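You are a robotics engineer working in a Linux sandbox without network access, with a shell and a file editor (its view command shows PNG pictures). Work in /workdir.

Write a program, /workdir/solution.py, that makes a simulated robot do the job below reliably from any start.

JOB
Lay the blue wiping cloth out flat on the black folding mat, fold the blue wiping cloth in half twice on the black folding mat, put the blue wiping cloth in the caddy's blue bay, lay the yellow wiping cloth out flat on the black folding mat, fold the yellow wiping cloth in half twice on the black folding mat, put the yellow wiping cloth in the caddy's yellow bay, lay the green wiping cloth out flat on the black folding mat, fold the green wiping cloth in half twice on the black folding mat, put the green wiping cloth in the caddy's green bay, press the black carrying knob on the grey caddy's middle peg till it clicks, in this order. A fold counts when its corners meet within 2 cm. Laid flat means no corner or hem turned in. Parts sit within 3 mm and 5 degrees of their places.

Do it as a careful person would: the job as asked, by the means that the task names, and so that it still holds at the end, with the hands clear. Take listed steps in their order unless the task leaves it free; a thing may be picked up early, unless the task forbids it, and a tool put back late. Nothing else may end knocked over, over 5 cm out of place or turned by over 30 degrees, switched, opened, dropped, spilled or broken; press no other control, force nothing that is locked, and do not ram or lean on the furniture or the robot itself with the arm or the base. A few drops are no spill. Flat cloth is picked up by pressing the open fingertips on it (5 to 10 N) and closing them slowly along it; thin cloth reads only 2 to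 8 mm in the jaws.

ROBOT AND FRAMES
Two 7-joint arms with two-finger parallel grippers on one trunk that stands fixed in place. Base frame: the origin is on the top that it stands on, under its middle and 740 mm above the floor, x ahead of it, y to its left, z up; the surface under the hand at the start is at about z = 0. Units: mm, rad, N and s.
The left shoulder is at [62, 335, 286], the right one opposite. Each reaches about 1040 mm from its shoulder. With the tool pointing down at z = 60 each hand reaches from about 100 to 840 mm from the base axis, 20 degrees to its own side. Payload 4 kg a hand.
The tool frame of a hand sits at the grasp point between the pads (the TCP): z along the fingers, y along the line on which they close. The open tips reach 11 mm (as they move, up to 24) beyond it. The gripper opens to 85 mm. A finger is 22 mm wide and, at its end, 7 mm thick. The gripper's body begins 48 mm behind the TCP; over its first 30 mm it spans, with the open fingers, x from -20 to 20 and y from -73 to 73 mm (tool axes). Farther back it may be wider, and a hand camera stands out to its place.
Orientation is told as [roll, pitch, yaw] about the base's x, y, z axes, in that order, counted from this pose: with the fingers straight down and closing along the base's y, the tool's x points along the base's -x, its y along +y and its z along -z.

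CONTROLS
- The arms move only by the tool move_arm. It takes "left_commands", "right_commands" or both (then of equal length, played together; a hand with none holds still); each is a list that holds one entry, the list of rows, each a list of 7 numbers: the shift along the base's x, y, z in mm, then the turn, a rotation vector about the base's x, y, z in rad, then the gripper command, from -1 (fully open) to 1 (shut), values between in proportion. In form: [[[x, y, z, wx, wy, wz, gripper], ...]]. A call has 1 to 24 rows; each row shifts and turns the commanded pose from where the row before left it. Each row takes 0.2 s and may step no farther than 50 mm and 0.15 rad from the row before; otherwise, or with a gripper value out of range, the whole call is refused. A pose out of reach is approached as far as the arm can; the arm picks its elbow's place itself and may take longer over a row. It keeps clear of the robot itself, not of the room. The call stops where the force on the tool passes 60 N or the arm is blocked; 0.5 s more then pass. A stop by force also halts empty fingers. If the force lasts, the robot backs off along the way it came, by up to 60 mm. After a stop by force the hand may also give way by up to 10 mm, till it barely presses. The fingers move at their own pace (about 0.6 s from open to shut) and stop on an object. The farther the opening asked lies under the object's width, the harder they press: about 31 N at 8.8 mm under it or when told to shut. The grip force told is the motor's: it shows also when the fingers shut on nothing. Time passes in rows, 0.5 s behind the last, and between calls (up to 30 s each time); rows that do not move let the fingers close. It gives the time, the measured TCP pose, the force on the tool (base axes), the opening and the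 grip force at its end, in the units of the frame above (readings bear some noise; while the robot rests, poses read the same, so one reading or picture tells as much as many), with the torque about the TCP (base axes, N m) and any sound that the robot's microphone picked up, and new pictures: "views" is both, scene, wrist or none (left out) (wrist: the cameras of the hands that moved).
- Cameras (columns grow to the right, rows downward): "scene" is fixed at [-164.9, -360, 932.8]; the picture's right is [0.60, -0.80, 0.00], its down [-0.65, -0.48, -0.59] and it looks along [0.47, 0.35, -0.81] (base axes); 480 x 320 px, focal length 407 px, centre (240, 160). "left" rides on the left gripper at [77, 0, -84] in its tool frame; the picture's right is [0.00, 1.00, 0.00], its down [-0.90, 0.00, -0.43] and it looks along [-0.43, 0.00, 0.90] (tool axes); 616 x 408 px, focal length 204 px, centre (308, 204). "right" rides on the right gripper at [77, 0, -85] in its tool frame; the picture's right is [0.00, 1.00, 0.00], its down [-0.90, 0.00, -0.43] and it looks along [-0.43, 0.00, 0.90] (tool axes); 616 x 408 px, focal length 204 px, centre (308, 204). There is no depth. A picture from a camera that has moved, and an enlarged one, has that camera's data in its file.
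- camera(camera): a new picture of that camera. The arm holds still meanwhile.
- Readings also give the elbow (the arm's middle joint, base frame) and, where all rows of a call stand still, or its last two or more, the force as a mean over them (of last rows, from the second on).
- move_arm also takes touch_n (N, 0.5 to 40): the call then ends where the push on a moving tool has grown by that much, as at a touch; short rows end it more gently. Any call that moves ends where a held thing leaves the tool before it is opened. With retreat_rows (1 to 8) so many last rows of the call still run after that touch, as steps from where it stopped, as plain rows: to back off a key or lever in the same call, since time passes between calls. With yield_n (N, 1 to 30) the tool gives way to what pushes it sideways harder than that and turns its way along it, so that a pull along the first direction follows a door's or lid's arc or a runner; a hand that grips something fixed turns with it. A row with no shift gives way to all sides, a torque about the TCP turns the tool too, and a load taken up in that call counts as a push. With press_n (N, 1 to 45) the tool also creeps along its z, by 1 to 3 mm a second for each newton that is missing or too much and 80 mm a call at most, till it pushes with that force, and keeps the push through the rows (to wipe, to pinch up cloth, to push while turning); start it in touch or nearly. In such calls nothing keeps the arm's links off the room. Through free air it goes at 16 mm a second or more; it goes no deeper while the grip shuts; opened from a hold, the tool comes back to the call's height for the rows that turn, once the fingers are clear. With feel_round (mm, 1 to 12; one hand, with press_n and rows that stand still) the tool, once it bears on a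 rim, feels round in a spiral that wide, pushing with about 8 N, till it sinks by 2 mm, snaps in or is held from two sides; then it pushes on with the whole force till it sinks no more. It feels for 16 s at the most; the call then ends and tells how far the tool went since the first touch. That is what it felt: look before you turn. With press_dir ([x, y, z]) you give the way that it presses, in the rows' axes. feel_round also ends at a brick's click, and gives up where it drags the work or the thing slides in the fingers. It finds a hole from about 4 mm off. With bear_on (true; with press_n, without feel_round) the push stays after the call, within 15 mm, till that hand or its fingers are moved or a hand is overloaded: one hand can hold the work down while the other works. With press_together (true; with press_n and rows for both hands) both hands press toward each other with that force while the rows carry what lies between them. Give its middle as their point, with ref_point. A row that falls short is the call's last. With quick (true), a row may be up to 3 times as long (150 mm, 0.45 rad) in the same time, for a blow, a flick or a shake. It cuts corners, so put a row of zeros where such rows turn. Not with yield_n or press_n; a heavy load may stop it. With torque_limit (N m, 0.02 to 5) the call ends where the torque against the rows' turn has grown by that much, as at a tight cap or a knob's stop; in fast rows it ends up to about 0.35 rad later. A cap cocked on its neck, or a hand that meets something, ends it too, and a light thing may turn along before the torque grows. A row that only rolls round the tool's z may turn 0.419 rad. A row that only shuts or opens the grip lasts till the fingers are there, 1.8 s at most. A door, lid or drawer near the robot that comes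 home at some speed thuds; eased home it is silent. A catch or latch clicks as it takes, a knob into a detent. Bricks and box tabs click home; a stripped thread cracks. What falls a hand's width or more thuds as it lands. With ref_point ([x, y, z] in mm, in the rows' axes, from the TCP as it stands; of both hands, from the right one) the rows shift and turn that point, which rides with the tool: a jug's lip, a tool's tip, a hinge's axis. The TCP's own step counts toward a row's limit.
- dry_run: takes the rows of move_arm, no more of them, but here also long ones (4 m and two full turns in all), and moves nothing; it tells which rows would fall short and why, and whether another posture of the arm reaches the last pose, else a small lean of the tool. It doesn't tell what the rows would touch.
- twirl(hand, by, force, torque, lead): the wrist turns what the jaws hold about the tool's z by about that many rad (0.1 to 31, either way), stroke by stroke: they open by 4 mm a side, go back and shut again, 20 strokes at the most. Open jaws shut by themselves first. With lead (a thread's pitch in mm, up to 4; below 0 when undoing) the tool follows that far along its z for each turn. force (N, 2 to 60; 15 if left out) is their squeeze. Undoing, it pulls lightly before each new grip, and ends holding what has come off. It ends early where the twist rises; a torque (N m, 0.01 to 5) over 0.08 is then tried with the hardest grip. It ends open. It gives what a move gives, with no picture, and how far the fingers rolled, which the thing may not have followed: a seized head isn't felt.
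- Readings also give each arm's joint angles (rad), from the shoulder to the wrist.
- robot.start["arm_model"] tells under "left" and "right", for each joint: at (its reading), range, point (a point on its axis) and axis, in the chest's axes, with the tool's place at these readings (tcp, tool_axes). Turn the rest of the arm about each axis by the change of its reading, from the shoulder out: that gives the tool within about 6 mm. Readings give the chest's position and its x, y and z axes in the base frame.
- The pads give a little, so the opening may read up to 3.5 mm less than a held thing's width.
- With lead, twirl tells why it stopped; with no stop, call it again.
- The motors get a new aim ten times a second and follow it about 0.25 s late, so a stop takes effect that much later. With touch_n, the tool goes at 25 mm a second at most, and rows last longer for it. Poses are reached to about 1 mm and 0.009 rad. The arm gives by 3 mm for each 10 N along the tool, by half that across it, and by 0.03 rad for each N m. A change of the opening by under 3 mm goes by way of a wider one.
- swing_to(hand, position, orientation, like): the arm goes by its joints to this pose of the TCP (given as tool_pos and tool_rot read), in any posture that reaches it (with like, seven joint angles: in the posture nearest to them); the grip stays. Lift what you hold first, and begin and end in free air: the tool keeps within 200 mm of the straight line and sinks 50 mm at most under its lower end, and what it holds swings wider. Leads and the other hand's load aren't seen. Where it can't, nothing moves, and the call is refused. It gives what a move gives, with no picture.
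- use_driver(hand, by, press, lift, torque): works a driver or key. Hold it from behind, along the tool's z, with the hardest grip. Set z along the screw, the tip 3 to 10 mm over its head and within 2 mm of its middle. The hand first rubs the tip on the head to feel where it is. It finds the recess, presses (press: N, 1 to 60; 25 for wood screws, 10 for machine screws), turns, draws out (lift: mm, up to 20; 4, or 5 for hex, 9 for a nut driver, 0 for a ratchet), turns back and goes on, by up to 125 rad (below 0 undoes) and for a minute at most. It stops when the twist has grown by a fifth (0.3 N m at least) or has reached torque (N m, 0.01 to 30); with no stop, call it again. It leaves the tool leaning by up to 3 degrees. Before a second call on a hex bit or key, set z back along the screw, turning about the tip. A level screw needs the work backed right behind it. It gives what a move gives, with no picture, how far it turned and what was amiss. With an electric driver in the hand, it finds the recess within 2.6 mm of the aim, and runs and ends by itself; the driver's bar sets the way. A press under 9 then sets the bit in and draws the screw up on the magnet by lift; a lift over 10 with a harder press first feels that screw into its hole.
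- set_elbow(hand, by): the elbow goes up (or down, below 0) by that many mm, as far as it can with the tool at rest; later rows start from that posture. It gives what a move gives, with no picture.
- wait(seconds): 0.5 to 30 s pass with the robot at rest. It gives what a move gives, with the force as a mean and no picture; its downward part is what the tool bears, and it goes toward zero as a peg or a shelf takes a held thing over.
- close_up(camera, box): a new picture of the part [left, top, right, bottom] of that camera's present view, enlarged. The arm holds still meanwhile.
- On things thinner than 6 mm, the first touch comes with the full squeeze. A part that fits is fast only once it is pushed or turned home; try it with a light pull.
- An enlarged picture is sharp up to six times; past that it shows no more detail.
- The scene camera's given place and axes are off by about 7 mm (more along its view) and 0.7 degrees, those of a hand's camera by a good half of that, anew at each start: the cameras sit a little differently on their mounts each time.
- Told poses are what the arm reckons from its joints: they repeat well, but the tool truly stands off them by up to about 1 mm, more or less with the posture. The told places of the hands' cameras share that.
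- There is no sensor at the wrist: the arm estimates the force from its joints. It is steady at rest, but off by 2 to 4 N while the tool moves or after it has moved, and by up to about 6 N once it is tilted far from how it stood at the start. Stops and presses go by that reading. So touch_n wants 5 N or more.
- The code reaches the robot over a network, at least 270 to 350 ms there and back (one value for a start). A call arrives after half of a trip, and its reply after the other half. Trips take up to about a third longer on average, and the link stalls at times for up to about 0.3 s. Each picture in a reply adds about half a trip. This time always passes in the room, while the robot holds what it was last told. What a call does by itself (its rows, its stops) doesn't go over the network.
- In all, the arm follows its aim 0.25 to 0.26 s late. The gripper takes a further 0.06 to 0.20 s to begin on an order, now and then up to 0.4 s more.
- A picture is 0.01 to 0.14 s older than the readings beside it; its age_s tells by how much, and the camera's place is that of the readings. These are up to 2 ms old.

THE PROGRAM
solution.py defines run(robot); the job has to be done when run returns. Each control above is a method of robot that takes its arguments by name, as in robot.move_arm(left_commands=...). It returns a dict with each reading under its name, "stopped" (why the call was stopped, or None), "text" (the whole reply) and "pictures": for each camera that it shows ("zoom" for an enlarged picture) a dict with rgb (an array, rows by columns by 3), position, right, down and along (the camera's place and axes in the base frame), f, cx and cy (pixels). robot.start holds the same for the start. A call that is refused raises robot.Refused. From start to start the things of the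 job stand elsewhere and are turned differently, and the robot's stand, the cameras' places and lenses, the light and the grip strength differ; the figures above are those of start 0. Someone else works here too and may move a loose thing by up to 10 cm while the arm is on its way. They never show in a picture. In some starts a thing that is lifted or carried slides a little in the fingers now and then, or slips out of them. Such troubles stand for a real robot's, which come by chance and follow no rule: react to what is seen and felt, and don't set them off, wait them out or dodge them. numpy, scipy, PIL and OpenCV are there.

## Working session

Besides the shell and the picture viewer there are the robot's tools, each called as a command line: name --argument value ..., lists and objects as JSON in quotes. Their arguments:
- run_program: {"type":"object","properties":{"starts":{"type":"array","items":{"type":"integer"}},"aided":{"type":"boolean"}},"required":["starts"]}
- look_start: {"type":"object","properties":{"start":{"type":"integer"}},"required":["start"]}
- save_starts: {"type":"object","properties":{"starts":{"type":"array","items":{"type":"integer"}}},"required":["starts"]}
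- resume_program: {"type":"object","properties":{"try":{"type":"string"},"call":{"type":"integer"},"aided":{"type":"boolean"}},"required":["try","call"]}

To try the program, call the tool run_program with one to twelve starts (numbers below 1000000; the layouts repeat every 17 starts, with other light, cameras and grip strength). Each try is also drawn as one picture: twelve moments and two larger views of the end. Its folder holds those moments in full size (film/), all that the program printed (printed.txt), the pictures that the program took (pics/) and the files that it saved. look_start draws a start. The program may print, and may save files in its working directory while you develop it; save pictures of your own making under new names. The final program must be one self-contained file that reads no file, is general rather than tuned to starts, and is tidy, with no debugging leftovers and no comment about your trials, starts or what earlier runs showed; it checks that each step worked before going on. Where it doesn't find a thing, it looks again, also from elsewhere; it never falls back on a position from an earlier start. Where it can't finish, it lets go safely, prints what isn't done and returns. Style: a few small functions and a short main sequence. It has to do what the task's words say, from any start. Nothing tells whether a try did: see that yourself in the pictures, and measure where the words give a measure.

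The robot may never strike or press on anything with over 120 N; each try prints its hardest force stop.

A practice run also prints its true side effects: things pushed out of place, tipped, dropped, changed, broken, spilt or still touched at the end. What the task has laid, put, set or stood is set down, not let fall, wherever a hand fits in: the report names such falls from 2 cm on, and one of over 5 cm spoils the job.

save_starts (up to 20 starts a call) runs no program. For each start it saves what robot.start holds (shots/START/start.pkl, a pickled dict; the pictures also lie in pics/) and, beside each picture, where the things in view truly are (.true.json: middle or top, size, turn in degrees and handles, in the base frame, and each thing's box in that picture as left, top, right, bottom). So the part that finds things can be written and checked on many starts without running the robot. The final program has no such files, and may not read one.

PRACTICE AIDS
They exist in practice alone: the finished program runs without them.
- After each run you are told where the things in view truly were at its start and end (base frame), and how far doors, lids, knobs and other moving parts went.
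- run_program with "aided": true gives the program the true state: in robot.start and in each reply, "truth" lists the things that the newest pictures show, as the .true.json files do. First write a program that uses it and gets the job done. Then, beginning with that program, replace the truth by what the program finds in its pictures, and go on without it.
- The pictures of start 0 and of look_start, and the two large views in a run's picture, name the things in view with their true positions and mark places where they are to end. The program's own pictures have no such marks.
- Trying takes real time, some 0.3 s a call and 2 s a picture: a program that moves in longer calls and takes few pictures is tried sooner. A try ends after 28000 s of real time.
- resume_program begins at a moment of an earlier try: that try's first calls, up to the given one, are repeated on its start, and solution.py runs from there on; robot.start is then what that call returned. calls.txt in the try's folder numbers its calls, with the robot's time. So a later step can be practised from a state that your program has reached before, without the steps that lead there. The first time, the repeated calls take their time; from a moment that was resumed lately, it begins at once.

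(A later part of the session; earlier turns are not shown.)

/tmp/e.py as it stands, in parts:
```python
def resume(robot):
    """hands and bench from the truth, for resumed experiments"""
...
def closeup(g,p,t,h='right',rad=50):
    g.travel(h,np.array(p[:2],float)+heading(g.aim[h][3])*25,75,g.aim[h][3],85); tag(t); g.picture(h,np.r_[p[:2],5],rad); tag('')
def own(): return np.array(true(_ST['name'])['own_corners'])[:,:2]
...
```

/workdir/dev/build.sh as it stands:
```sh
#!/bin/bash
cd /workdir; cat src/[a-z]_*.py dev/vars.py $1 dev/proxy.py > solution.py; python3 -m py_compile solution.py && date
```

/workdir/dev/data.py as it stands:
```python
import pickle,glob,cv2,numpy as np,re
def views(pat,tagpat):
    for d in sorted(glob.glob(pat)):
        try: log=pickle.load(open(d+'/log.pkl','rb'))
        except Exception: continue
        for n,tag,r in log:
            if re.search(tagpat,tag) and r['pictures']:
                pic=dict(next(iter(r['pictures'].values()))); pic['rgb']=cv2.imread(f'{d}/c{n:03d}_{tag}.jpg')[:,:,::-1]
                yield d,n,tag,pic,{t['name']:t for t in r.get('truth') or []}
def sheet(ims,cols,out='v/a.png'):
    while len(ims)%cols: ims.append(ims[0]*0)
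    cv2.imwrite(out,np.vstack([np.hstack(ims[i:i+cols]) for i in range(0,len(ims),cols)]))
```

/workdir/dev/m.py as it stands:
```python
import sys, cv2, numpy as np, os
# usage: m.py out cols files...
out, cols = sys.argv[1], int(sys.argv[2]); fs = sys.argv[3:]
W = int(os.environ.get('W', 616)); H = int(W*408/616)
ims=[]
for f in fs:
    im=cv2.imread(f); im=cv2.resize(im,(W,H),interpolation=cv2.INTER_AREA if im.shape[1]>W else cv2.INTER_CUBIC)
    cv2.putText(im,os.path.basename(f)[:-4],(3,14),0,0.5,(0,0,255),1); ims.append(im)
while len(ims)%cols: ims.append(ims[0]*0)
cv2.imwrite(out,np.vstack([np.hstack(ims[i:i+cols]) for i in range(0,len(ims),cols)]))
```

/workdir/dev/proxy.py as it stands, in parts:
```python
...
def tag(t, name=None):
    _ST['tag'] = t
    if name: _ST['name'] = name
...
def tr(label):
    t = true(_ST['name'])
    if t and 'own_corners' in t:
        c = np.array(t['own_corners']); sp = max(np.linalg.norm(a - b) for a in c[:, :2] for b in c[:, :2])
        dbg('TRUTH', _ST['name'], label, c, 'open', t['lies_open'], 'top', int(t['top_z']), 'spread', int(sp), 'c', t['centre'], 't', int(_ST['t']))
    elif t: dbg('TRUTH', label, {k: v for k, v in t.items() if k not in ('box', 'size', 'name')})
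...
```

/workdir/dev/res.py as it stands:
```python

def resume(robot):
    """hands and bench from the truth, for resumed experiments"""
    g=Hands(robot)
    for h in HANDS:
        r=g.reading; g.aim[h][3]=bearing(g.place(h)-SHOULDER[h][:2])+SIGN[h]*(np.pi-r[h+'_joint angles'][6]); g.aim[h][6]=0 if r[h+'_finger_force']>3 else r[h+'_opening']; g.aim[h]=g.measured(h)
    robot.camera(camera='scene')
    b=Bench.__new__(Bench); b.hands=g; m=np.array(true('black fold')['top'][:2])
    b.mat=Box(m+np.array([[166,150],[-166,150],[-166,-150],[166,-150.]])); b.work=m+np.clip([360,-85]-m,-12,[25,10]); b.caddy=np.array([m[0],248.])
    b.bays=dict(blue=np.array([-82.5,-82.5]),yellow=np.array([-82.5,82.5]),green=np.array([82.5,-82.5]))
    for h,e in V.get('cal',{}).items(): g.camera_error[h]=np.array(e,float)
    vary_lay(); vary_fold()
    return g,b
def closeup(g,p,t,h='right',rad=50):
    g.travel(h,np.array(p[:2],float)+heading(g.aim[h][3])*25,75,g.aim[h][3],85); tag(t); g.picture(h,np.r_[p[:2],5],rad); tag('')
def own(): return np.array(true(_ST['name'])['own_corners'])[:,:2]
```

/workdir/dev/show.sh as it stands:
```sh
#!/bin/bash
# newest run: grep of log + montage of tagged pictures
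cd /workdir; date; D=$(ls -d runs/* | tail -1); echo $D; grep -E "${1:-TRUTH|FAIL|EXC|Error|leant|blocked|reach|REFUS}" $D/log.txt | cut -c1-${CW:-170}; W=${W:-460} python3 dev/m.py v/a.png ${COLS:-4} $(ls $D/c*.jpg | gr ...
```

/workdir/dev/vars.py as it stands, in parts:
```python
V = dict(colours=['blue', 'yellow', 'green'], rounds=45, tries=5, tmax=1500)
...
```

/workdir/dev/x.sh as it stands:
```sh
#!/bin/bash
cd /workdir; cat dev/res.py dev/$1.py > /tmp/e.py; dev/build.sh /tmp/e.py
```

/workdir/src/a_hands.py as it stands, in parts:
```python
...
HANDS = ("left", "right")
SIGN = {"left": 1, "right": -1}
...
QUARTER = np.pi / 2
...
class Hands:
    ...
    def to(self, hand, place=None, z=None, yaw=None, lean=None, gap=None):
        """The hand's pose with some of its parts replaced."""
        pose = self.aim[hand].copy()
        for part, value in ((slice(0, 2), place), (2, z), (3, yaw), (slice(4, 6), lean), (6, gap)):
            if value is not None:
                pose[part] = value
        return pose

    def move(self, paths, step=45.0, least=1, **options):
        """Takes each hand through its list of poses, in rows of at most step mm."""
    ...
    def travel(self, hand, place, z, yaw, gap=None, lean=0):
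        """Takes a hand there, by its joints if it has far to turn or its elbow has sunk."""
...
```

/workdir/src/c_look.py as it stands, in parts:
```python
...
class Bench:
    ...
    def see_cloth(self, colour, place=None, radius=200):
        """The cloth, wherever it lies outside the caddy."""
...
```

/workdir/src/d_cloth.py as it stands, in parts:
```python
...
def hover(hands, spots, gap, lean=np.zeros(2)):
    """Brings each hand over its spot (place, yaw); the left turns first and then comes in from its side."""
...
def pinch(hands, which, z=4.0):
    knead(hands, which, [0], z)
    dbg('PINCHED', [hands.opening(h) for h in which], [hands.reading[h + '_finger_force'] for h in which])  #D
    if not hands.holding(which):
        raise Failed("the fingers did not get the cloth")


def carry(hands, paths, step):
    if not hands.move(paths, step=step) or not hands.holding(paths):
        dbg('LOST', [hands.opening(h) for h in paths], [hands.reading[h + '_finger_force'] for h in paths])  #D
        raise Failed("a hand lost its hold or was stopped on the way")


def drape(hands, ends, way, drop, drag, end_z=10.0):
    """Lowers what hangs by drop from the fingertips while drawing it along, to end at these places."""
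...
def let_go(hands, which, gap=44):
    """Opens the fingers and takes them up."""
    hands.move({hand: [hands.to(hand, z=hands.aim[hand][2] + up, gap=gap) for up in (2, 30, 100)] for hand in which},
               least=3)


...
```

```bash
cd /workdir && for s in 2 4 6 8 14; do echo == $s; awk '/ACT fold/{f=1} f&&/TRUTH [a-z]+ (up|folded)|PINCHED|FOLDED|ACT fold/{print} /ACT (draw|stow|lift)/{f=0}' runs/045_start$s/log.txt | sed -E 's/ open .*spread/ sp/; s/ c \[.*//; s/TRUTH [a-z]+//' | cut -c1-110 | head -18; done
```

```text
== 2
   ACT fold 20 46
   PINCHED [2.3,2.1] [5,9]
    up [[459,-99,14],[221,-112,21],[215,-94,14],[455,-97,18]] sp 244
   FOLDED [251,127] 0.97 0.02 [339,-93]
    folded [[462,-150,7],[221,-152,13],[216,-153,6],[462,-146,5]] sp 246
   PINCHED [2.8,2.3] [16,9]
    up [[366,-150,18],[308,-139,30],[325,-129,3],[367,-125,5]] sp 60
   FOLDED [143,141] 0.85 0.06 [324,-98]
    folded [[296,-168,3],[286,-150,17],[256,-140,9],[294,-109,3]] sp 59
   ACT fold 20 46
   PINCHED [2.1,2.1] [10,8]
    up [[454,-96,16],[219,-95,19],[217,-91,16],[456,-93,17]] sp 239
   FOLDED [251,127] 0.96 0.01 [334,-89]
    folded [[457,-144,10],[220,-148,14],[215,-146,10],[458,-143,9]] sp 243
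   PINCHED [2.8,3.9] [21,15]
    up [[346,-149,21],[309,-143,24],[325,-147,16],[345,-146,16]] sp 37
   FOLDED [127,127] 0.97 0.03 [334,-89]
    folded [[289,-151,3],[279,-146,20],[275,-150,16],[279,-146,3]] sp 14
== 4
   ACT fold 35 46
   PINCHED [2,5.4] [24,3]
    up [[238,-75,16],[483,-74,15],[483,-92,14],[244,-78,16]] sp 245
   FOLDED [255,126] 0.96 -0.01 [361,-89]
    folded [[241,-144,3],[486,-141,3],[485,-148,8],[244,-148,3]] sp 245
   PINCHED [7.1,3.7] [4.4,7.9]
    up [[360,-148,13],[361,-146,15],[372,-150,19],[357,-141,16]] sp 17
   FOLDED [127,132] 0.95 -0.06 [359,-86]
    folded [[297,-142,3],[302,-139,3],[309,-146,3],[297,-140,4]] sp 13
   FOLDED [127,132] 0.96 -0.05 [360,-86]
    folded [[297,-142,3],[302,-139,3],[309,-146,3],[297,-140,4]] sp 13
   ACT fold 20 46
   PINCHED [2.4,2] [3,15]
    up [[235,-101,15],[474,-96,14],[474,-91,14],[236,-92,14]] sp 239
   FOLDED [255,129] 0.96 0.03 [357,-94]
    folded [[240,-158,11],[480,-150,4],[483,-143,3],[240,-156,6]] sp 243
   PINCHED [8,7] [3,2.5]
    up [[347,-160,22],[378,-158,26],[376,-137,3],[332,-132,3]] sp 52
== 6
   ACT fold 35 46
   PINCHED [2,2] [44,45]
    up [[481,-69,15],[475,-91,14],[233,-90,21],[241,-88,14]] sp 248
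   FOLDED [253,127] 0.96 0.03 [357,-88]
    folded [[485,-140,3],[479,-146,12],[237,-148,5],[240,-146,5]] sp 248
   PINCHED [2.4,2] [45,45]
    up [[379,-127,3],[376,-148,25],[343,-146,19],[346,-132,4]] sp 40
   FOLDED [140,134] 0.87 0.05 [342,-91]
    folded [[280,-130,3],[320,-160,3],[292,-151,3],[276,-133,11]] sp 51
== 8
   ACT fold 20 46
   PINCHED [2,2] [34,37]
    up [[489,-89,17],[483,-97,15],[243,-91,14],[256,-96,18]] sp 246
   FOLDED [258,128] 0.94 -0.02 [370,-92]
    folded [[497,-139,3],[489,-153,9],[246,-150,3],[249,-146,3]] sp 251
   PINCHED [2.5,2] [37,37]
    up [[384,-126,3],[388,-156,27],[351,-155,22],[348,-132,7]] sp 46
   FOLDED [143,134] 0.88 0.03 [362,-92]
    folded [[323,-129,3],[334,-160,3],[311,-156,3],[293,-132,7]] sp 49
   ACT fold 20 46
   PINCHED [2,2] [37,37]
    up [[486,-114,25],[255,-84,17],[240,-68,15],[482,-97,16]] sp 250
   FOLDED [253,126] 0.96 -0.04 [365,-89]
    folded [[488,-154,10],[247,-142,11],[238,-140,3],[484,-150,9]] sp 250
   PINCHED [2.5,6.7] [37,6]
    up [[377,-155,21],[346,-147,23],[359,-147,8],[377,-141,13]] sp 32
   FOLDED [130,137] 0.93 -0.02 [368,-93]
    folded [[327,-160,3],[310,-145,15],[302,-148,3],[324,-126,3]] sp 34
== 14
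   ACT fold 20 46
   PINCHED [4,2] [3,13]
    up [[459,-75,18],[451,-91,14],[212,-80,17],[219,-84,13]] sp 247
   FOLDED [256,127] 0.96 0.00 [335,-87]
    folded [[462,-136,3],[455,-145,3],[213,-144,4],[215,-141,4]] sp 249
   PINCHED [8,2] [3,26]
    up [[360,-115,3],[351,-145,21],[330,-143,20],[312,-120,3]] sp 48
   FOLDED [144,129] 0.90 -0.06 [324,-84]
    folded [[250,-111,3],[287,-143,3],[266,-140,3],[249,-118,3]] sp 48
   ACT fold 35 46
   PINCHED [2,2.4] [21,8]
    up [[213,-79,15],[451,-75,20],[454,-87,16],[223,-102,19]] sp 241
   FOLDED [251,127] 0.96 0.01 [335,-87]
    folded [[211,-143,5],[456,-138,3],[458,-145,6],[222,-144,19]] sp 247
   PINCHED [6.4,2] [3,21]
    up [[311,-131,3],[343,-127,3],[356,-149,21],[302,-145,29]] sp 54
   FOLDED [134,137] 0.88 -0.04 [329,-85]
    folded [[261,-134,3],[265,-115,3],[291,-151,6],[278,-140,24]] sp 44
```

```bash
cd /workdir && ls runs/045_start2/*peek* runs/045_start4/*peek* runs/045_start6/*peek* | tr '\n' ' '; F=""; for s in 2 4 6; do F="$F $(ls runs/045_start$s/*peek* | sed -n 3,4p) $(ls runs/045_start$s/*_fold.jpg | head -2)"; done; W=400 python3 dev/m.py v/a.png 4 $F
```

```text
runs/045_start2/c090_peekl.jpg runs/045_start2/c091_peekr.jpg runs/045_start2/c106_peekl.jpg runs/045_start2/c107_peekr.jpg runs/045_start2/c236_peekl.jpg runs/045_start2/c237_peekr.jpg runs/045_start2/c252_peekl.jpg runs/045_start2/c253_peekr.jpg runs/045_start2/c326_peekl.jpg runs/045_start2/c327_peekr.jpg runs/045_start2/c342_peekl.jpg runs/045_start2/c343_peekr.jpg runs/045_start2/c534_peekl.jpg runs/045_start2/c535_peekr.jpg runs/045_start2/c550_peekl.jpg runs/045_start2/c551_peekr.jpg runs/045_start4/c072_peekl.jpg runs/045_start4/c073_peekr.jpg runs/045_start4/c088_peekl.jpg runs/045_start4/c089_peekr.jpg runs/045_start4/c186_peekl.jpg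 runs/045_start4/c187_peekr.jpg runs/045_start4/c202_peekl.jpg runs/045_start4/c203_peekr.jpg runs/045_start4/c373_peekl.jpg runs/045_start4/c374_peekr.jpg runs/045_start4/c389_peekl.jpg runs/045_start4/c390_peekr.jpg runs/045_start6/c074_peekl.jpg runs/045_start6/c075_peekr.jpg runs/045_start6/c090_peekl.jpg runs/045_start6/c091_peekr.jpg 
```

View /workdir/v/a.png

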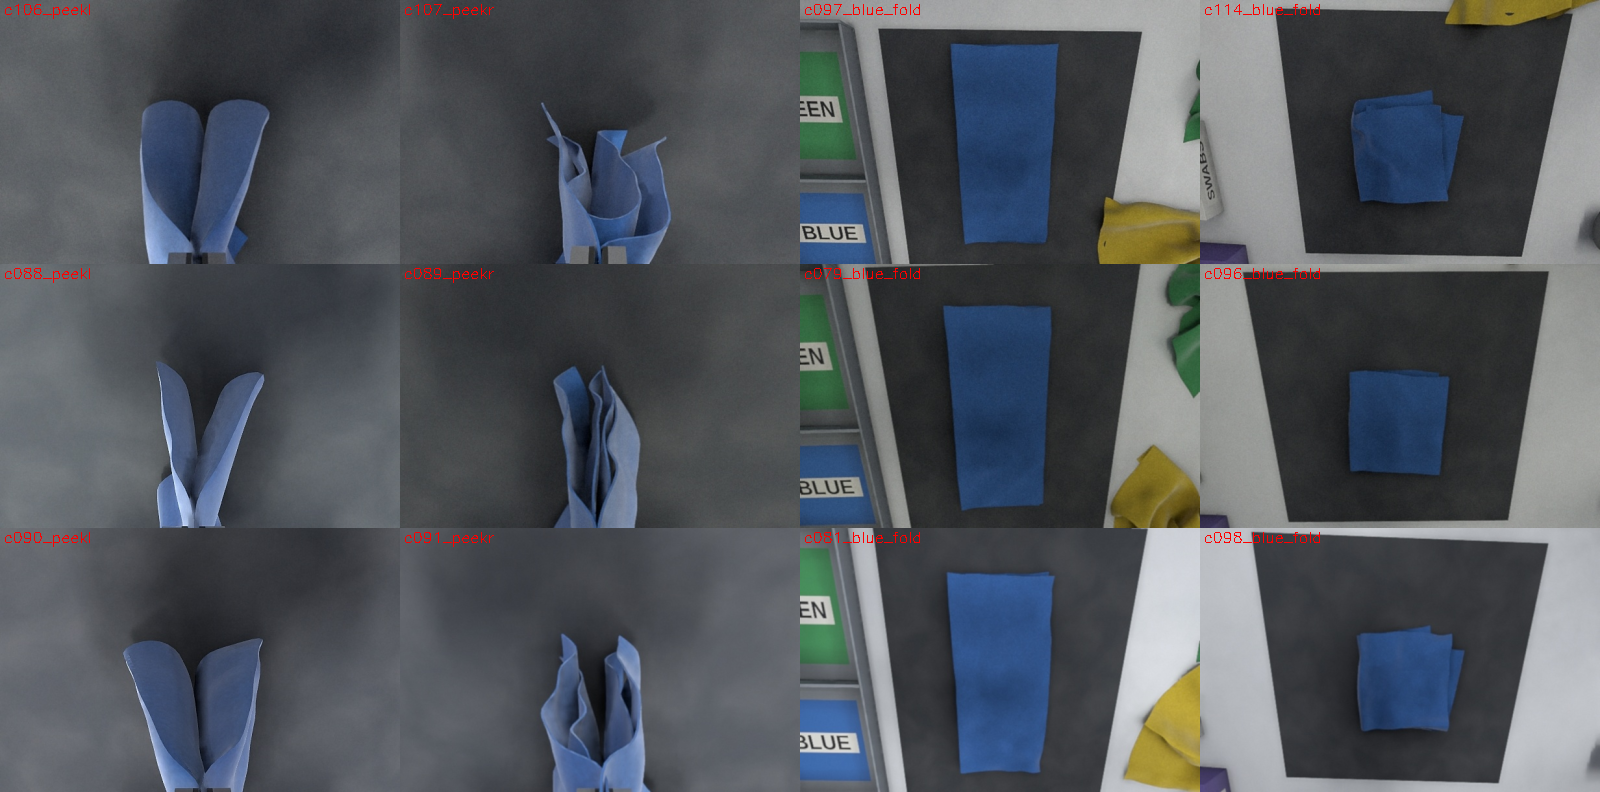

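```bash
cd /workdir && python3 - <<'E'
import glob,re
for d in sorted(glob.glob('runs/045*')):
    L=open(d+'/log.txt').read().split('\n'); k=0; out=[]
    for i,l in enumerate(L):
        if 'ACT fold' in l: k=1
        elif k and 'TRUTH' in l and ' up ' in l:
            p=next(x for x in L[i::-1] if x.startswith('#')); o=re.findall(r'o=([\d.]+)/([\d.]+)',p)
            if k==2: out.append(' '.join(a for a,b in o))
        elif k and 'TRUTH' in l and ' folded ' in l:
            if k==2: out[-1]+=' -> '+l.split('spread ')[1].split()[0]; k=0
            else: k=2
    print(d[-7:],' | '.join(out))
E
cat dev/t5.py; sed -n '/^#9[89] /,/^#106/p' runs/045_start2/log.txt | cut -c1-190
```

```text
_start0 2.5 2.2 -> 56 | 2.9 2.2 -> 46 | 2.5 2.2 -> 62
_start1 4.1 2.0 -> 51
start10 
start14 2.8 2.0 -> 48 | 2.4 2.0 -> 44 | 2.0 2.4 -> 77
_start2 2.8 2.3 -> 59 | 2.8 3.9 -> 14 | 2.8 2.1 -> 59 | 2.8 2.1 -> 58
_start3 2.4 2.0 -> 57
_start4 2.7 3.7 -> 13 | 2.4 2.0 -> 55 | 2.4 2.0 -> 40
_start5 2.4 2.0 -> 50 | 2.4 2.0 -> 43
_start6 2.4 2.0 -> 51
_start7 3.2 1.9 -> 43
_start8 2.5 2.0 -> 49 | 2.5 2.5 -> 34
_start9 
"""corner crops over time: t5.py runs/034_start16 ... ; rows = own corners, columns = views"""
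import sys; sys.path.insert(0,'dev')
from t3 import *
rows=[]; N=int(sys.argv[1]); S=90
for D in sys.argv[2:]:
    txt=open(D+'/log.txt').read(); cols=[]
    for d,n,tag,pic,T in views(D,'_see'):
        col=tag.split('_')[0]; t=T.get(col+' wiping cloth')
        if not t or t['lies_open']<.78: continue
        seg=txt.split(f'\n#{n} ')[1]; m=re.search(r'ACT (\w+) ?(.*)',seg); act=m.group(1)[:2]+m.group(2) if m else ''
        pm=re.search(r'PAIR \S+ \S+ (\S+) (\S+)',seg[:m.start()]) if m else None
        c=np.array(t['own_corners'])[:,:2]; ims=[]
        for i,q in enumerate(c):
            ctr=q+18*unit(c.mean(0)-q); x,y=np.meshgrid(*(a+np.linspace(-40,40,S) for a in ctr))
            rays=np.dstack([x,y,x*0+4])-pic['position']; px=np.float32(pic['f']*(rays@np.c_[pic['right'],pic['down']])/(rays@pic['along'])[...,None]+(pic['cx']-.5,pic['cy']-.5))
            im=cv2.remap(np.float32(pic['rgb']),px,None,cv2.INTER_CUBIC); im=np.ascontiguousarray(np.uint8(255*np.clip(im/np.percentile(im,99.5),0,1)**1.5)[:,:,::-1])
            P=lambda p:tuple(np.int32((np.array(p)-ctr+40)*S/80).tolist())
            cv2.circle(im,P(q),1,(0,0,255),-1)
            if pm:
                for g in pm.groups(): cv2.circle(im,P(eval(g)),3,(0,255,255),1)
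            im=np.ascontiguousarray(im[::-1]); ims.append(im)
        cv2.putText(ims[0],f'{n}{act}',(1,10),0,.36,(255,255,255),1); cols.append(np.vstack(ims+[np.full((6,S,3),255,np.uint8)]))
    cols=(cols+[cols[0]*0]*N)[:N]; rows.append(np.hstack(cols))
cv2.imwrite('v/a.png',np.vstack(rows))
#98 [427] t=290.9 swing  r=[340,-139,173] y1.6 F[1,0,0] o=43.7/0.1 e[168,-298]
#99 [428] t=292.2 move_  r=[340,-142,115] y1.6 F[0,0,0] o=43.7/0.1 e[208,-308]
#100 [437] t=305.5 swing  l=[338,121,175] y-1.6 F[2,0,0] o=43.7/0.0 e[172,292]
#101 [438] t=306.6 move_  l=[338,124,173] y-1.6 F[0,-1,1] o=43.7/0.1 e[165,320]
#102 [439] t=309.0 move_  l=[338,-43,114] y-1.6 F[0,0,0] o=43.7/0.2 e[245,204]
#103 [441] t=310.7 move_  l=[337,-43,27] y-1.5 F[1,0,1] o=43.7/0.1 e[276,156] r=[340,-143,28] y1.6 F[0,1,0] o=43.7/0.0 e[290,-271]
#104 [454] t=313.7 move_  l=[339,-45,29] y-1.6 F[0,-2,6] o=2.8/16.4 e[278,157] r=[341,-139,28] y1.6 F[0,2,7] o=2.3/9.3 e[287,-265]
   PINCHED [2.8,2.3] [16,9]
#105 [472] t=317.2 move_  l=[338,-44,146] y-1.6 F[0,-2,0] o=2.8/16.5 e[228,214] r=[340,-141,146] y1.6 F[0,2,-2] o=2.3/8.5 e[177,-309]
   TRUTH blue up [[366,-150,18],[308,-139,30],[325,-129,3],[367,-125,5]] open 0.09 top 137 spread 60 c [339,-91,70] t 317
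#106 [475] t=317.2 close peekl 
```

```bash
cd /workdir; python3 dev/t5.py 18 runs/045_start7 runs/045_start9 runs/045_start10
```

```text
(no output)
```

View /workdir/v/a.png

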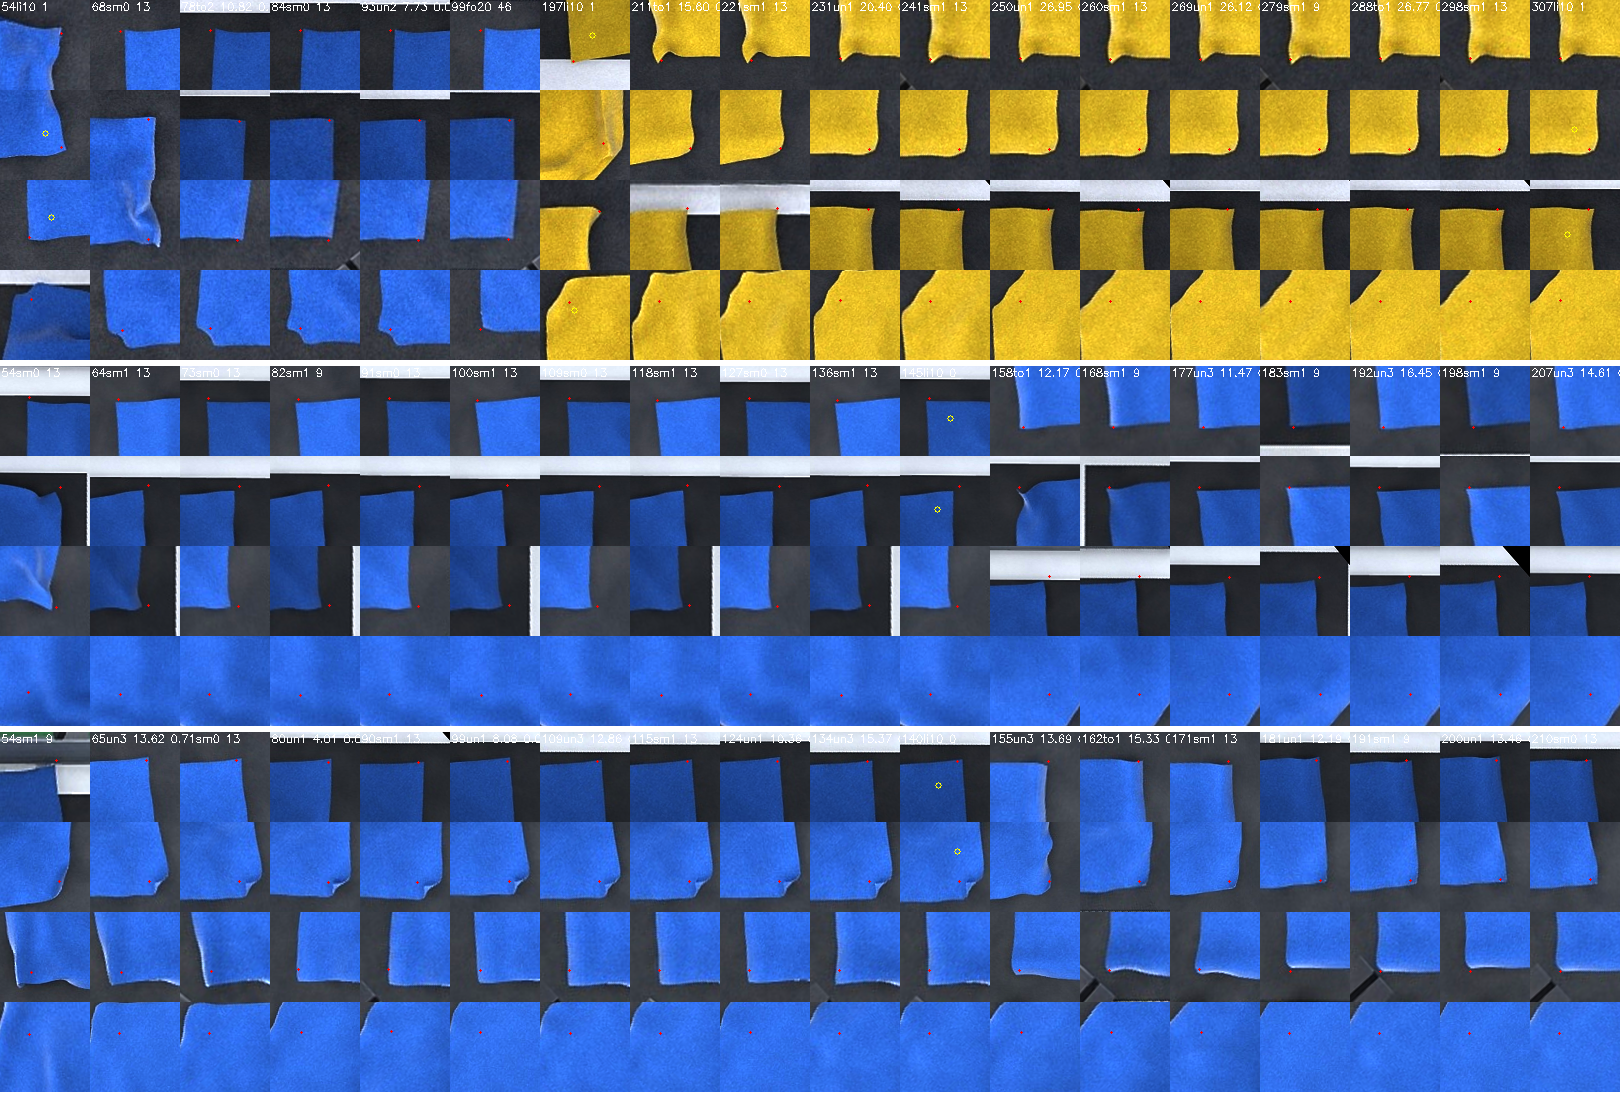

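```bash
cd /workdir && cat dev/t3.py; for s in 9 10; do echo == $s; grep -E "TRUTH|PAIR|SPAN|PINCHED|ACT" runs/045_start$s/log.txt | awk '/TRUTH.*see/{last=$0} /PAIR/{print last; print; n=1} /PINCHED|SPAN|TRUTH.* up /{print} /TRUTH.*see/&&n==1{print; n=0}' | uniq | sed -E 's/ top .*//; s/TRUTH [a-z]+//' | head -24; done
```

```text
"""draw cloth analysis for logged views: t3.py 'runs/024*' tagregex [cols] [size]"""
import sys; sys.path.insert(0,'dev')
from data import *
def dbg(*a): pass
exec(open('src/a_hands.py').read()+open('src/b_see.py').read())
def foot(pic):
    ray=np.array(pic['along'])+np.array(pic['right'])*(308-pic['cx'])/pic['f']+np.array(pic['down'])*(204-pic['cy'])/pic['f']
    return (np.array(pic['position'])-ray*pic['position'][2]/ray[2])[:2]
def draw(d,n,tag,pic,T,size=300,half=190):
    col=next((c for c in HUES if c in tag),'blue'); t=T.get(col+' wiping cloth')
    c=np.array(t['centre'][:2]) if t else foot(pic)
    p=Plan(pic,c,half); im=np.ascontiguousarray((255*np.clip(p.rgb/max(120,np.percentile(p.rgb,99)),0,1)**.8).astype(np.uint8)[:,:,::-1])
    R=p.outlines(p.coloured(col)&(p.points[...,1]<85),2000); P=lambda q:tuple(np.int32(q[:2]-p.origin).tolist()); txt=[]; s=''
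    if R:
        cl=Cloth(p,R[0]); s=f'{cl.spread:.2f}'+('SQ' if cl.square() is not None else '')
        for k in cl.corners:
            cv2.circle(im,P(k.point),int(2+10*k.trust),(0,255,0) if k.sharp else (0,160,255),1)
    if t:
        for q in t['own_corners']: cv2.circle(im,P(np.array(q)),2,(0,0,255),-1)
    im=cv2.resize(np.ascontiguousarray(im[::-1]),(size,size),interpolation=cv2.INTER_AREA)
    cv2.putText(im,f"{d.split('start')[1]}#{n} {tag[:7]} {s} {t['lies_open'] if t else ''}",(2,12),0,.42,(255,0,255),1)
    return im
if __name__=='__main__':
    sheet([draw(*v,size=int(sys.argv[4])) for v in views(sys.argv[1],sys.argv[2])][:60],int(sys.argv[3]))
== 9
    see [[416,16,3],[400,-90,3],[339,-179,9],[314,-16,3]] open 0.39
   PAIR 0.15 0.30 [295,-11] [327,-157] 149.39 227
   PINCHED [2.4,4.9] [28,2]
   SPAN 189.96 [-1,-0]
    up [[417,29,114],[406,-121,96],[419,-204,296],[423,15,268]] open 0.15
    see [[432,2,3],[460,-129,9],[238,-193,12],[274,7,3]] open 0.66
   PAIR 0.91 0.60 [246,-175] [434,-120] 196.08 195
   PINCHED [2.1,2.1] [28,28]
   SPAN 196.08 [1,0]
    up [[281,47,94],[299,28,288],[301,-203,281],[307,-136,98]] open 0.17
    see [[261,49,5],[495,36,5],[486,-200,3],[291,-122,4]] open 0.89
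    see [[240,34,5],[483,40,5],[486,-206,3],[285,-154,3]] open 0.92
   PAIR 1.09 0.66 [464,20] [259,16] 204.97 203
   PINCHED [6.3,2.1] [5,27]
   SPAN 204.97 [-1,-0]
    up [[420,-208,281],[418,28,290],[437,41,73],[397,-189,81]] open 0.13
    see [[234,-206,3],[224,30,10],[455,53,3],[423,-154,4]] open 0.94
    see [[266,-210,3],[243,31,6],[485,45,3],[459,-160,4]] open 0.95
   PAIR 1.06 0.64 [464,23] [264,15] 200.77 201
   PINCHED [3.1,2.4] [5.8,5.1]
   SPAN 200.77 [-1,-0]
    up [[424,-211,78],[418,-190,296],[420,33,280],[395,0,79]] open 0.12
    see [[459,-213,3],[232,-200,7],[248,33,3],[432,-14,4]] open 0.94
    see [[490,-208,3],[248,-198,8],[265,42,3],[463,-7,4]] open 0.96
== 10
    see [[389,8,3],[378,-103,3],[307,-188,3],[291,-23,5]] open 0.41
   PAIR 0.25 0.83 [304,-162] [390,-68] 127.93 129
   PINCHED [7.1,2.1] [4,25]
   SPAN 204.74 [1,0]
    up [[273,74,220],[310,-11,259],[300,-207,283],[312,-89,103]] open 0.15
    see [[428,81,32],[473,-24,3],[467,-206,3],[330,-72,3]] open 0.60
   PAIR 0.16 0.56 [331,-92] [462,-185] 161.07 179
   PINCHED [2,8] [15,5]
   SPAN 164.94 [-1,-0]
    up [[445,65,93],[428,-145,87],[420,-170,281],[419,24,269]] open 0.10
    see [[448,81,2],[451,-146,22],[257,-164,3],[268,20,3]] open 0.87
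    see [[456,41,3],[458,-185,11],[240,-187,3],[271,-8,4]] open 0.91
   PAIR 0.32 0.18 [456,-159] [439,19] 178.52 179
   PINCHED [2.3,2.8] [3.7,6.1]
   SPAN 179.35 [1,0]
    up [[299,24,282],[308,-209,283],[304,-204,69],[325,-2,97]] open 0.08
    see [[480,18,3],[479,-208,12],[248,-212,5],[292,-13,5]] open 0.92
    see [[451,42,3],[476,-196,13],[241,-217,5],[259,-15,3]] open 0.95
   PAIR 0.47 0.75 [259,-200] [457,-186] 198.50 200
   PINCHED [3.2,2.3] [4.7,4.9]
   SPAN 198.50 [1,0]
    up [[296,15,51],[300,28,293],[301,-201,284],[325,-184,92]] open 0.10
    see [[243,30,3],[470,17,26],[479,-200,5],[279,-166,4]] open 0.95
    see [[236,12,3],[460,16,11],[487,-204,5],[288,-179,4]] open 0.95
```

```bash
cd /workdir && grep -E "CALIB" runs/045_start10/log.txt; sed -n '/^#50 /,/^#56/p' runs/045_start10/log.txt | cut -c1-170; grep -n "gap" dev/e2[2-5].py | cut -c1-200 | head; cat > dev/e46.py <<'E'
V['cal']=dict(right=[0,0,0],left=[0,0,0])
def run(robot):
    g,b=resume(robot); tr('start')
    c=own(); closeup(g,c[3],'u')
    g.move({'right':[g.to('right',z=150)]})
    hover(g,{'left':(np.array([428.,40]),QUARTER),'right':(np.array([432.,-135]),QUARTER)},44)
    pinch(g,HANDS)
    carry(g,{h:[g.to(h,[400,-95+SIGN[h]*88],285)] for h in HANDS},30); tr('up')
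    tag('hang'); robot.close_up(camera='scene',box=[170,100,320,230]); tag('')
    drape(g,{h:np.array([260,-95+SIGN[h]*88]) for h in HANDS},-X,204,40); let_go(g,HANDS)
    tag('see'); b.see_cloth('blue'); tr('flipped'); c=own()
    for yaw in (-1.57,-3.1,-4.7):
        g.travel('right',c[3],150,yaw); closeup(g,c[3],'t',rad=55)
E
dev/x.sh e46
```

```text
   CALIB right [360.1, -96.7, -4.9, 2.1, 1.0]
   CALIB left [359.2, 248.4, -1.5, 3.3, 4.8]
#50 [226] t=149.2 move_  l=[261,-4,134] y-1.6 F[0,-2,0] o=43.7/0.2 e[127,171] r=[260,-169,134] y1.6 F[0,0,0] o=43.7/0.1 e[135,-303]
#51 [227] t=150.6 move_ blue_see l=[260,126,134] y-1.6 F[0,-2,1] o=43.7/0.1 e[115,248]
#52 [229] t=152.1 move_ blue_see l=[420,199,224] y-1.1 F[0,-1,0] o=43.7/0.1 e[153,254]
#53 [230] t=153.8 move_ blue_see r=[360,-70,330] y1.6 F[0,0,0] o=43.7/0.1 e[144,-293]
#54 [231] t=153.8 close blue_see 
   TRUTH blue see [[448,81,2],[451,-146,22],[257,-164,3],[268,20,3]] open 0.87 top 22 spread 310 c [342,-54,5] t 153
   SQUARE 3 [238,198,230,218] [322,304] [57,28,40,56] 0.88 0.14 dent 6.40 [[82,2,3,6],[112,2,6,4],[95,1,1,6],[125,2,11,12]]
   ACT smooth 1 9
#55 [240] t=165.1 swing  r=[447,-146,174] y-1.6 F[0,0,0] o=43.7/0.0 e[234,-287]
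#56 [242] t=166.6 move_  r=[446,-146,114] y-1.6 F[0,0,0] o=0.0/23.4 e[266,-274]
dev/e22.py:5:        p=g.place(h); e=1.5*heading(g.aim[h][3]); gap=g.aim[h][6]
dev/e22.py:6:        P[h]=[g.to(h)]*2+[g.to(h,p+e*(k%2),gap=x) for k,x in enumerate(list(np.linspace(gap,end,7)[1:])+[end],1)]
dev/e24.py:4:        g.move({h:[g.to(h,gap=14)]}); g.move({h:[g.to(h,gap=x)]},least=3); dbg('HELD',x,g.opening(h),g.reading[h+'_finger_force'])
dev/e24.py:10:        g.move({h:[g.to(h)]*2+[g.to(h,p+e*(k%2),gap=y) for k,y in enumerate(list(np.linspace(44,x,7)[1:])+[x],1)]},press_n=7)
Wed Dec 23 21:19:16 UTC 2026
```

resume_program --try "045_start10" --call 54 --aided true

```text
start 10: the program ran to its end; ended at 224 s after 28 calls; force stops 0; side effects: none; picture: runs/046_start10/film.png
truly, at the start (base frame, mm): blue wiping cloth middle [326.0, -63.0, 16.0], its own corners [[389.0, 8.0, 3.0], [378.0, -103.0, 3.0], [307.0, -188.0, 3.0], [291.0, -23.0, 5.0]], 41% lying open; black folding mat top [360.0, -95.0, 2.0], turned -90.0 degrees; caddy's blue bay top [278.0, 166.0, 4.0], turned -90.0 degrees; yellow wiping cloth middle [254.0, -357.0, 15.0], its own corners [[184.0, -376.0, 25.0], [223.0, -452.0, 1.0], [373.0, -290.0, 2.0], [204.0, -260.0, 1.0]], 42% lying open; caddy's yellow bay top [278.0, 331.0, 4.0], turned -90.0 degrees; green wiping cloth middle [505.0, -365.0, 17.0], its own corners [[393.0, -302.0, 1.0], [545.0, -318.0, 1.0], [592.0, -353.0, 1.0], [546.0, -482.0, 1.0]], 39% lying open; caddy's green bay top [443.0, 166.0, 4.0], turned -90.0 degrees; black carrying knob middle [480.0, 354.0, 29.0], turned 91.0 degrees; glove box middle [670.0, 140.0, 30.0], turned -93.0 degrees; swab box middle [670.0, -70.0, 23.0], turned -91.0 degrees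; grey caddy middle [360.0, 248.0, 27.0], turned -90.0 degrees; hand paste tin middle [670.0, -260.0, 30.0], turned -90.0 degrees
truly, at the end (base frame, mm): blue wiping cloth middle [333.0, -99.0, 5.0], its own corners [[266.0, 23.0, 12.0], [277.0, -189.0, 16.0], [438.0, -212.0, 23.0], [447.0, 8.0, 11.0]], 83% lying open; black folding mat top [360.0, -95.0, 2.0], turned -90.0 degrees; caddy's blue bay top [278.0, 166.0, 4.0], turned -90.0 degrees; yellow wiping cloth middle [254.0, -357.0, 15.0], its own corners [[184.0, -376.0, 25.0], [223.0, -452.0, 1.0], [373.0, -290.0, 2.0], [204.0, -260.0, 1.0]], 42% lying open; caddy's yellow bay top [278.0, 331.0, 4.0], turned -90.0 degrees; green wiping cloth middle [505.0, -365.0, 17.0], its own corners [[393.0, -302.0, 1.0], [545.0, -318.0, 1.0], [592.0, -353.0, 1.0], [546.0, -482.0, 1.0]], 39% lying open; caddy's green bay top [443.0, 166.0, 4.0], turned -90.0 degrees; black carrying knob middle [480.0, 354.0, 29.0], turned 91.0 degrees; grey caddy middle [360.0, 248.0, 27.0], turned -90.0 degrees; glove box middle [670.0, 140.0, 30.0], turned -93.0 degrees; swab box middle [670.0, -70.0, 23.0], turned -91.0 degrees; hand paste tin middle [670.0, -260.0, 30.0], turned -90.0 degrees
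```

```bash
cd /workdir && W=530 COLS=3 dev/show.sh
```

```text
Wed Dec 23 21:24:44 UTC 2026
runs/046_start10
   TRUTH blue start [[448,81,2],[451,-146,22],[257,-164,3],[268,20,3]] open 0.87 top 22 spread 310 c [342,-54,5] t 0
   TRUTH blue up [[412,21,276],[408,-183,283],[414,-219,103],[408,-5,91]] open 0.12 top 296 spread 240 c [396,-102,204] t 181
   TRUTH blue flipped [[266,23,12],[277,-189,16],[438,-212,23],[447,8,11]] open 0.83 top 23 spread 291 c [333,-99,5] t 196
```

View /workdir/v/a.png

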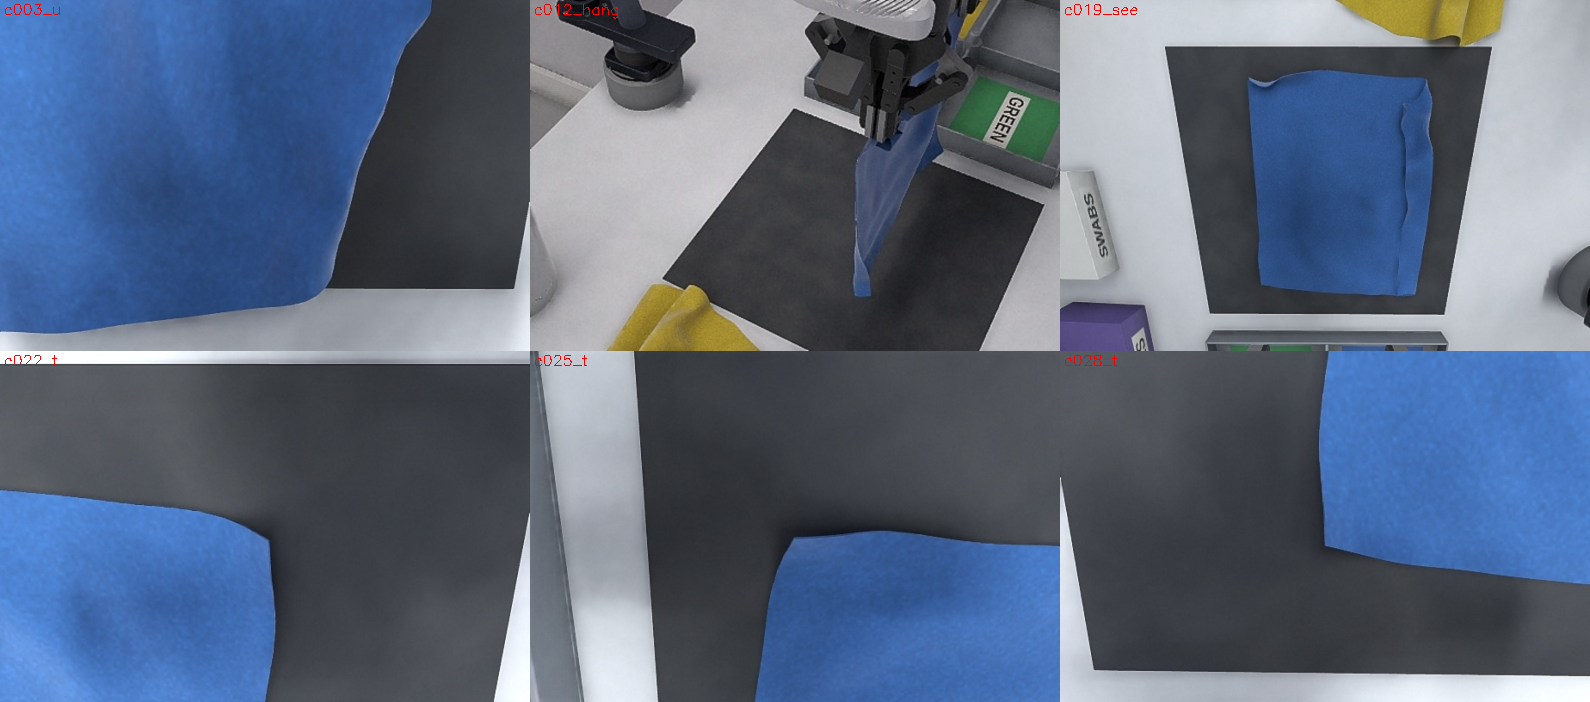

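```bash
cd /workdir; cat dev/e35.py dev/e36.py; grep -E "TRUTH|PINCH|^#.*move" runs/036_start7/log.txt | cut -c1-170 | head -24; grep -E "TRUTH|PINCH" runs/035_start7/log.txt | cut -c1-130
```

```text
def close(g, which, force, per, sweep=np.zeros(2), gap=0):
    g0=g.aim[which[0]][6]; rows=round(abs(g0-gap)/per)
    parts=np.clip(np.arange(-1,rows+4)/rows,0,1)
    g.move({h:[g.to(h,g.place(h)+p*sweep+r%2*1.5*heading(g.aim[h][3]),gap=g0+p*(gap-g0)) for r,p in enumerate(parts)] for h in which},press_n=force)
def run(robot):
    g,b=resume(robot); c=own(); dbg('C0',c)
    h='right'
    for gap,f,per in ((44,7,7),(44,7,3.2),(44,3,7),(44,11,7),(44,7,22),(64,7,7),(84,7,7),(84,4,4.5)):
        c=own(); p=np.array([c[:,0].mean(),c[:,1].mean()+18])
        g.travel(h,p,40,-QUARTER,gap)
        g.move({h:[g.to(h,z=4 if gap<70 else -2)]},step=15)
        close(g,[h],f,per); d=own()-c
        dbg('RES',gap,f,per,'dx',d[:,0],'dy',d[:,1],'o',g.opening(h),g.reading[h+'_finger_force'],'top',true('blue')['top_z'])
        close(g,[h],5,9,gap=85)
        g.move({h:[g.to(h,z=40)]}); d=own()-c
        dbg('RES   back',d[:,0],d[:,1],'top',true('blue')['top_z'])
    tag('end'); b.see_cloth('blue',radius=160)
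def snap(g,t,which=HANDS,rad=45):
    for h in which:
        tag(t+h[0]); g.picture(h,g.measured(h)[:3]-[0,0,5],rad); tag('')
def run(robot):
    g,b=resume(robot); c=own(); dbg('C0',c)
    cx=c[:,0].mean(); y0=c[:,1].mean(); y1=2*true('blue')['centre'][1]-c[:,1].min(); dbg('RES',cx,y0,y1)
    spots={'left':(np.array([cx,y1-13]),-QUARTER),'right':(np.array([cx,y0+13]),QUARTER)}
    for h in HANDS: g.travel(h,spots[h][0]+SIGN[h]*130*Y,150,spots[h][1],44)
    g.move({h:[g.to(h,spots[h][0],60,lean=-SIGN[h]*0.13*Y)] for h in HANDS})
    pinch(g,HANDS); tr('pinched'); snap(g,'p')
    carry(g,{h:[g.to(h,z=126)] for h in HANDS},15); tr('up'); snap(g,'u',rad=70)
    drape(g,{h:g.place(h)+45*X for h in HANDS},X,102,10); tr('down'); snap(g,'d',rad=70)
    let_go(g,HANDS); tr('free')
    g.move({h:[g.to(h,g.place(h)+SIGN[h]*100*Y,150,lean=0)] for h in HANDS})
    tag('end'); b.see_cloth('blue',radius=130)
#3 [13] t=240.1 move_  l=[365,90,174] y-1.6 F[-1,0,1] o=44.5/0.0 e[161,227]
#5 [17] t=245.5 move_  r=[365,-261,174] y1.6 F[0,0,-3] o=43.5/0.1 e[149,-341]
#6 [18] t=247.2 move_  l=[364,-38,83] y-1.6 F[0,-1,2] o=44.5/0.1 e[217,143] r=[363,-136,83] y1.6 F[-1,0,-1] o=43.5/0.0 e[253,-298]
#7 [20] t=248.9 move_  l=[366,-37,28] y-1.6 F[-1,0,0] o=44.5/0.0 e[249,125] r=[366,-136,28] y1.6 F[0,0,-1] o=43.5/0.1 e[300,-274]
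#8 [38] t=252.6 move_  l=[365,-39,28] y-1.6 F[0,-2,6] o=2.9/19.2 e[248,124] r=[365,-135,29] y1.6 F[-1,0,5] o=3.5/21.2 e[296,-266]
   PINCHED [2.9,3.5] [19,21]
   TRUTH blue pinched [[473,-139,3],[469,-147,7],[262,-152,3],[259,-147,3]] open 0.44 top 22 spread 214 c [365,-90,5] t 252
#11 [60] t=256.4 move_  l=[364,-37,147] y-1.6 F[-1,-1,0] o=2.9/19.5 e[191,172] r=[364,-135,148] y1.6 F[0,1,-1] o=3.5/21.6 e[201,-317]
   TRUTH blue up [[375,-141,15],[378,-150,20],[355,-151,18],[351,-145,15]] open 0.08 top 139 spread 27 c [362,-90,73] t 256
#14 [77] t=259.5 move_  l=[255,-40,144] y-1.6 F[-1,-1,1] o=2.9/19.3 e[133,186] r=[256,-136,144] y1.6 F[-1,0,-1] o=3.5/21.2 e[130,-320]
#15 [90] t=262.6 move_  l=[411,-39,34] y-1.6 F[-1,0,1] o=3.2/19.4 e[269,128] r=[412,-134,34] y1.6 F[0,-1,4] o=4.0/22.6 e[313,-284]
   TRUTH blue down [[308,-144,3],[315,-151,3],[307,-155,4],[304,-149,4]] open 0.24 top 27 spread 11 c [363,-91,6] t 262
#18 [106] t=267.4 move_  l=[409,-36,134] y-1.6 F[-2,-1,0] o=44.0/0.1 e[222,165] r=[410,-139,133] y1.6 F[-1,0,-1] o=43.5/0.1 e[239,-312]
   TRUTH blue free [[308,-144,3],[314,-151,3],[306,-154,4],[304,-149,4]] open 0.27 top 25 spread 10 c [363,-91,6] t 267
#19 [107] t=269.1 move_  l=[410,62,174] y-1.6 F[-2,-2,1] o=44.0/0.1 e[195,205] r=[410,-236,174] y1.6 F[0,-1,0] o=43.5/0.0 e[191,-336]
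#20 [108] t=271.1 move_ end l=[420,200,224] y-1.3 F[-2,0,0] o=44.0/0.1 e[158,269]
#21 [109] t=272.9 move_ end r=[360,-47,330] y1.6 F[0,0,-1] o=43.5/0.0 e[166,-287]
```

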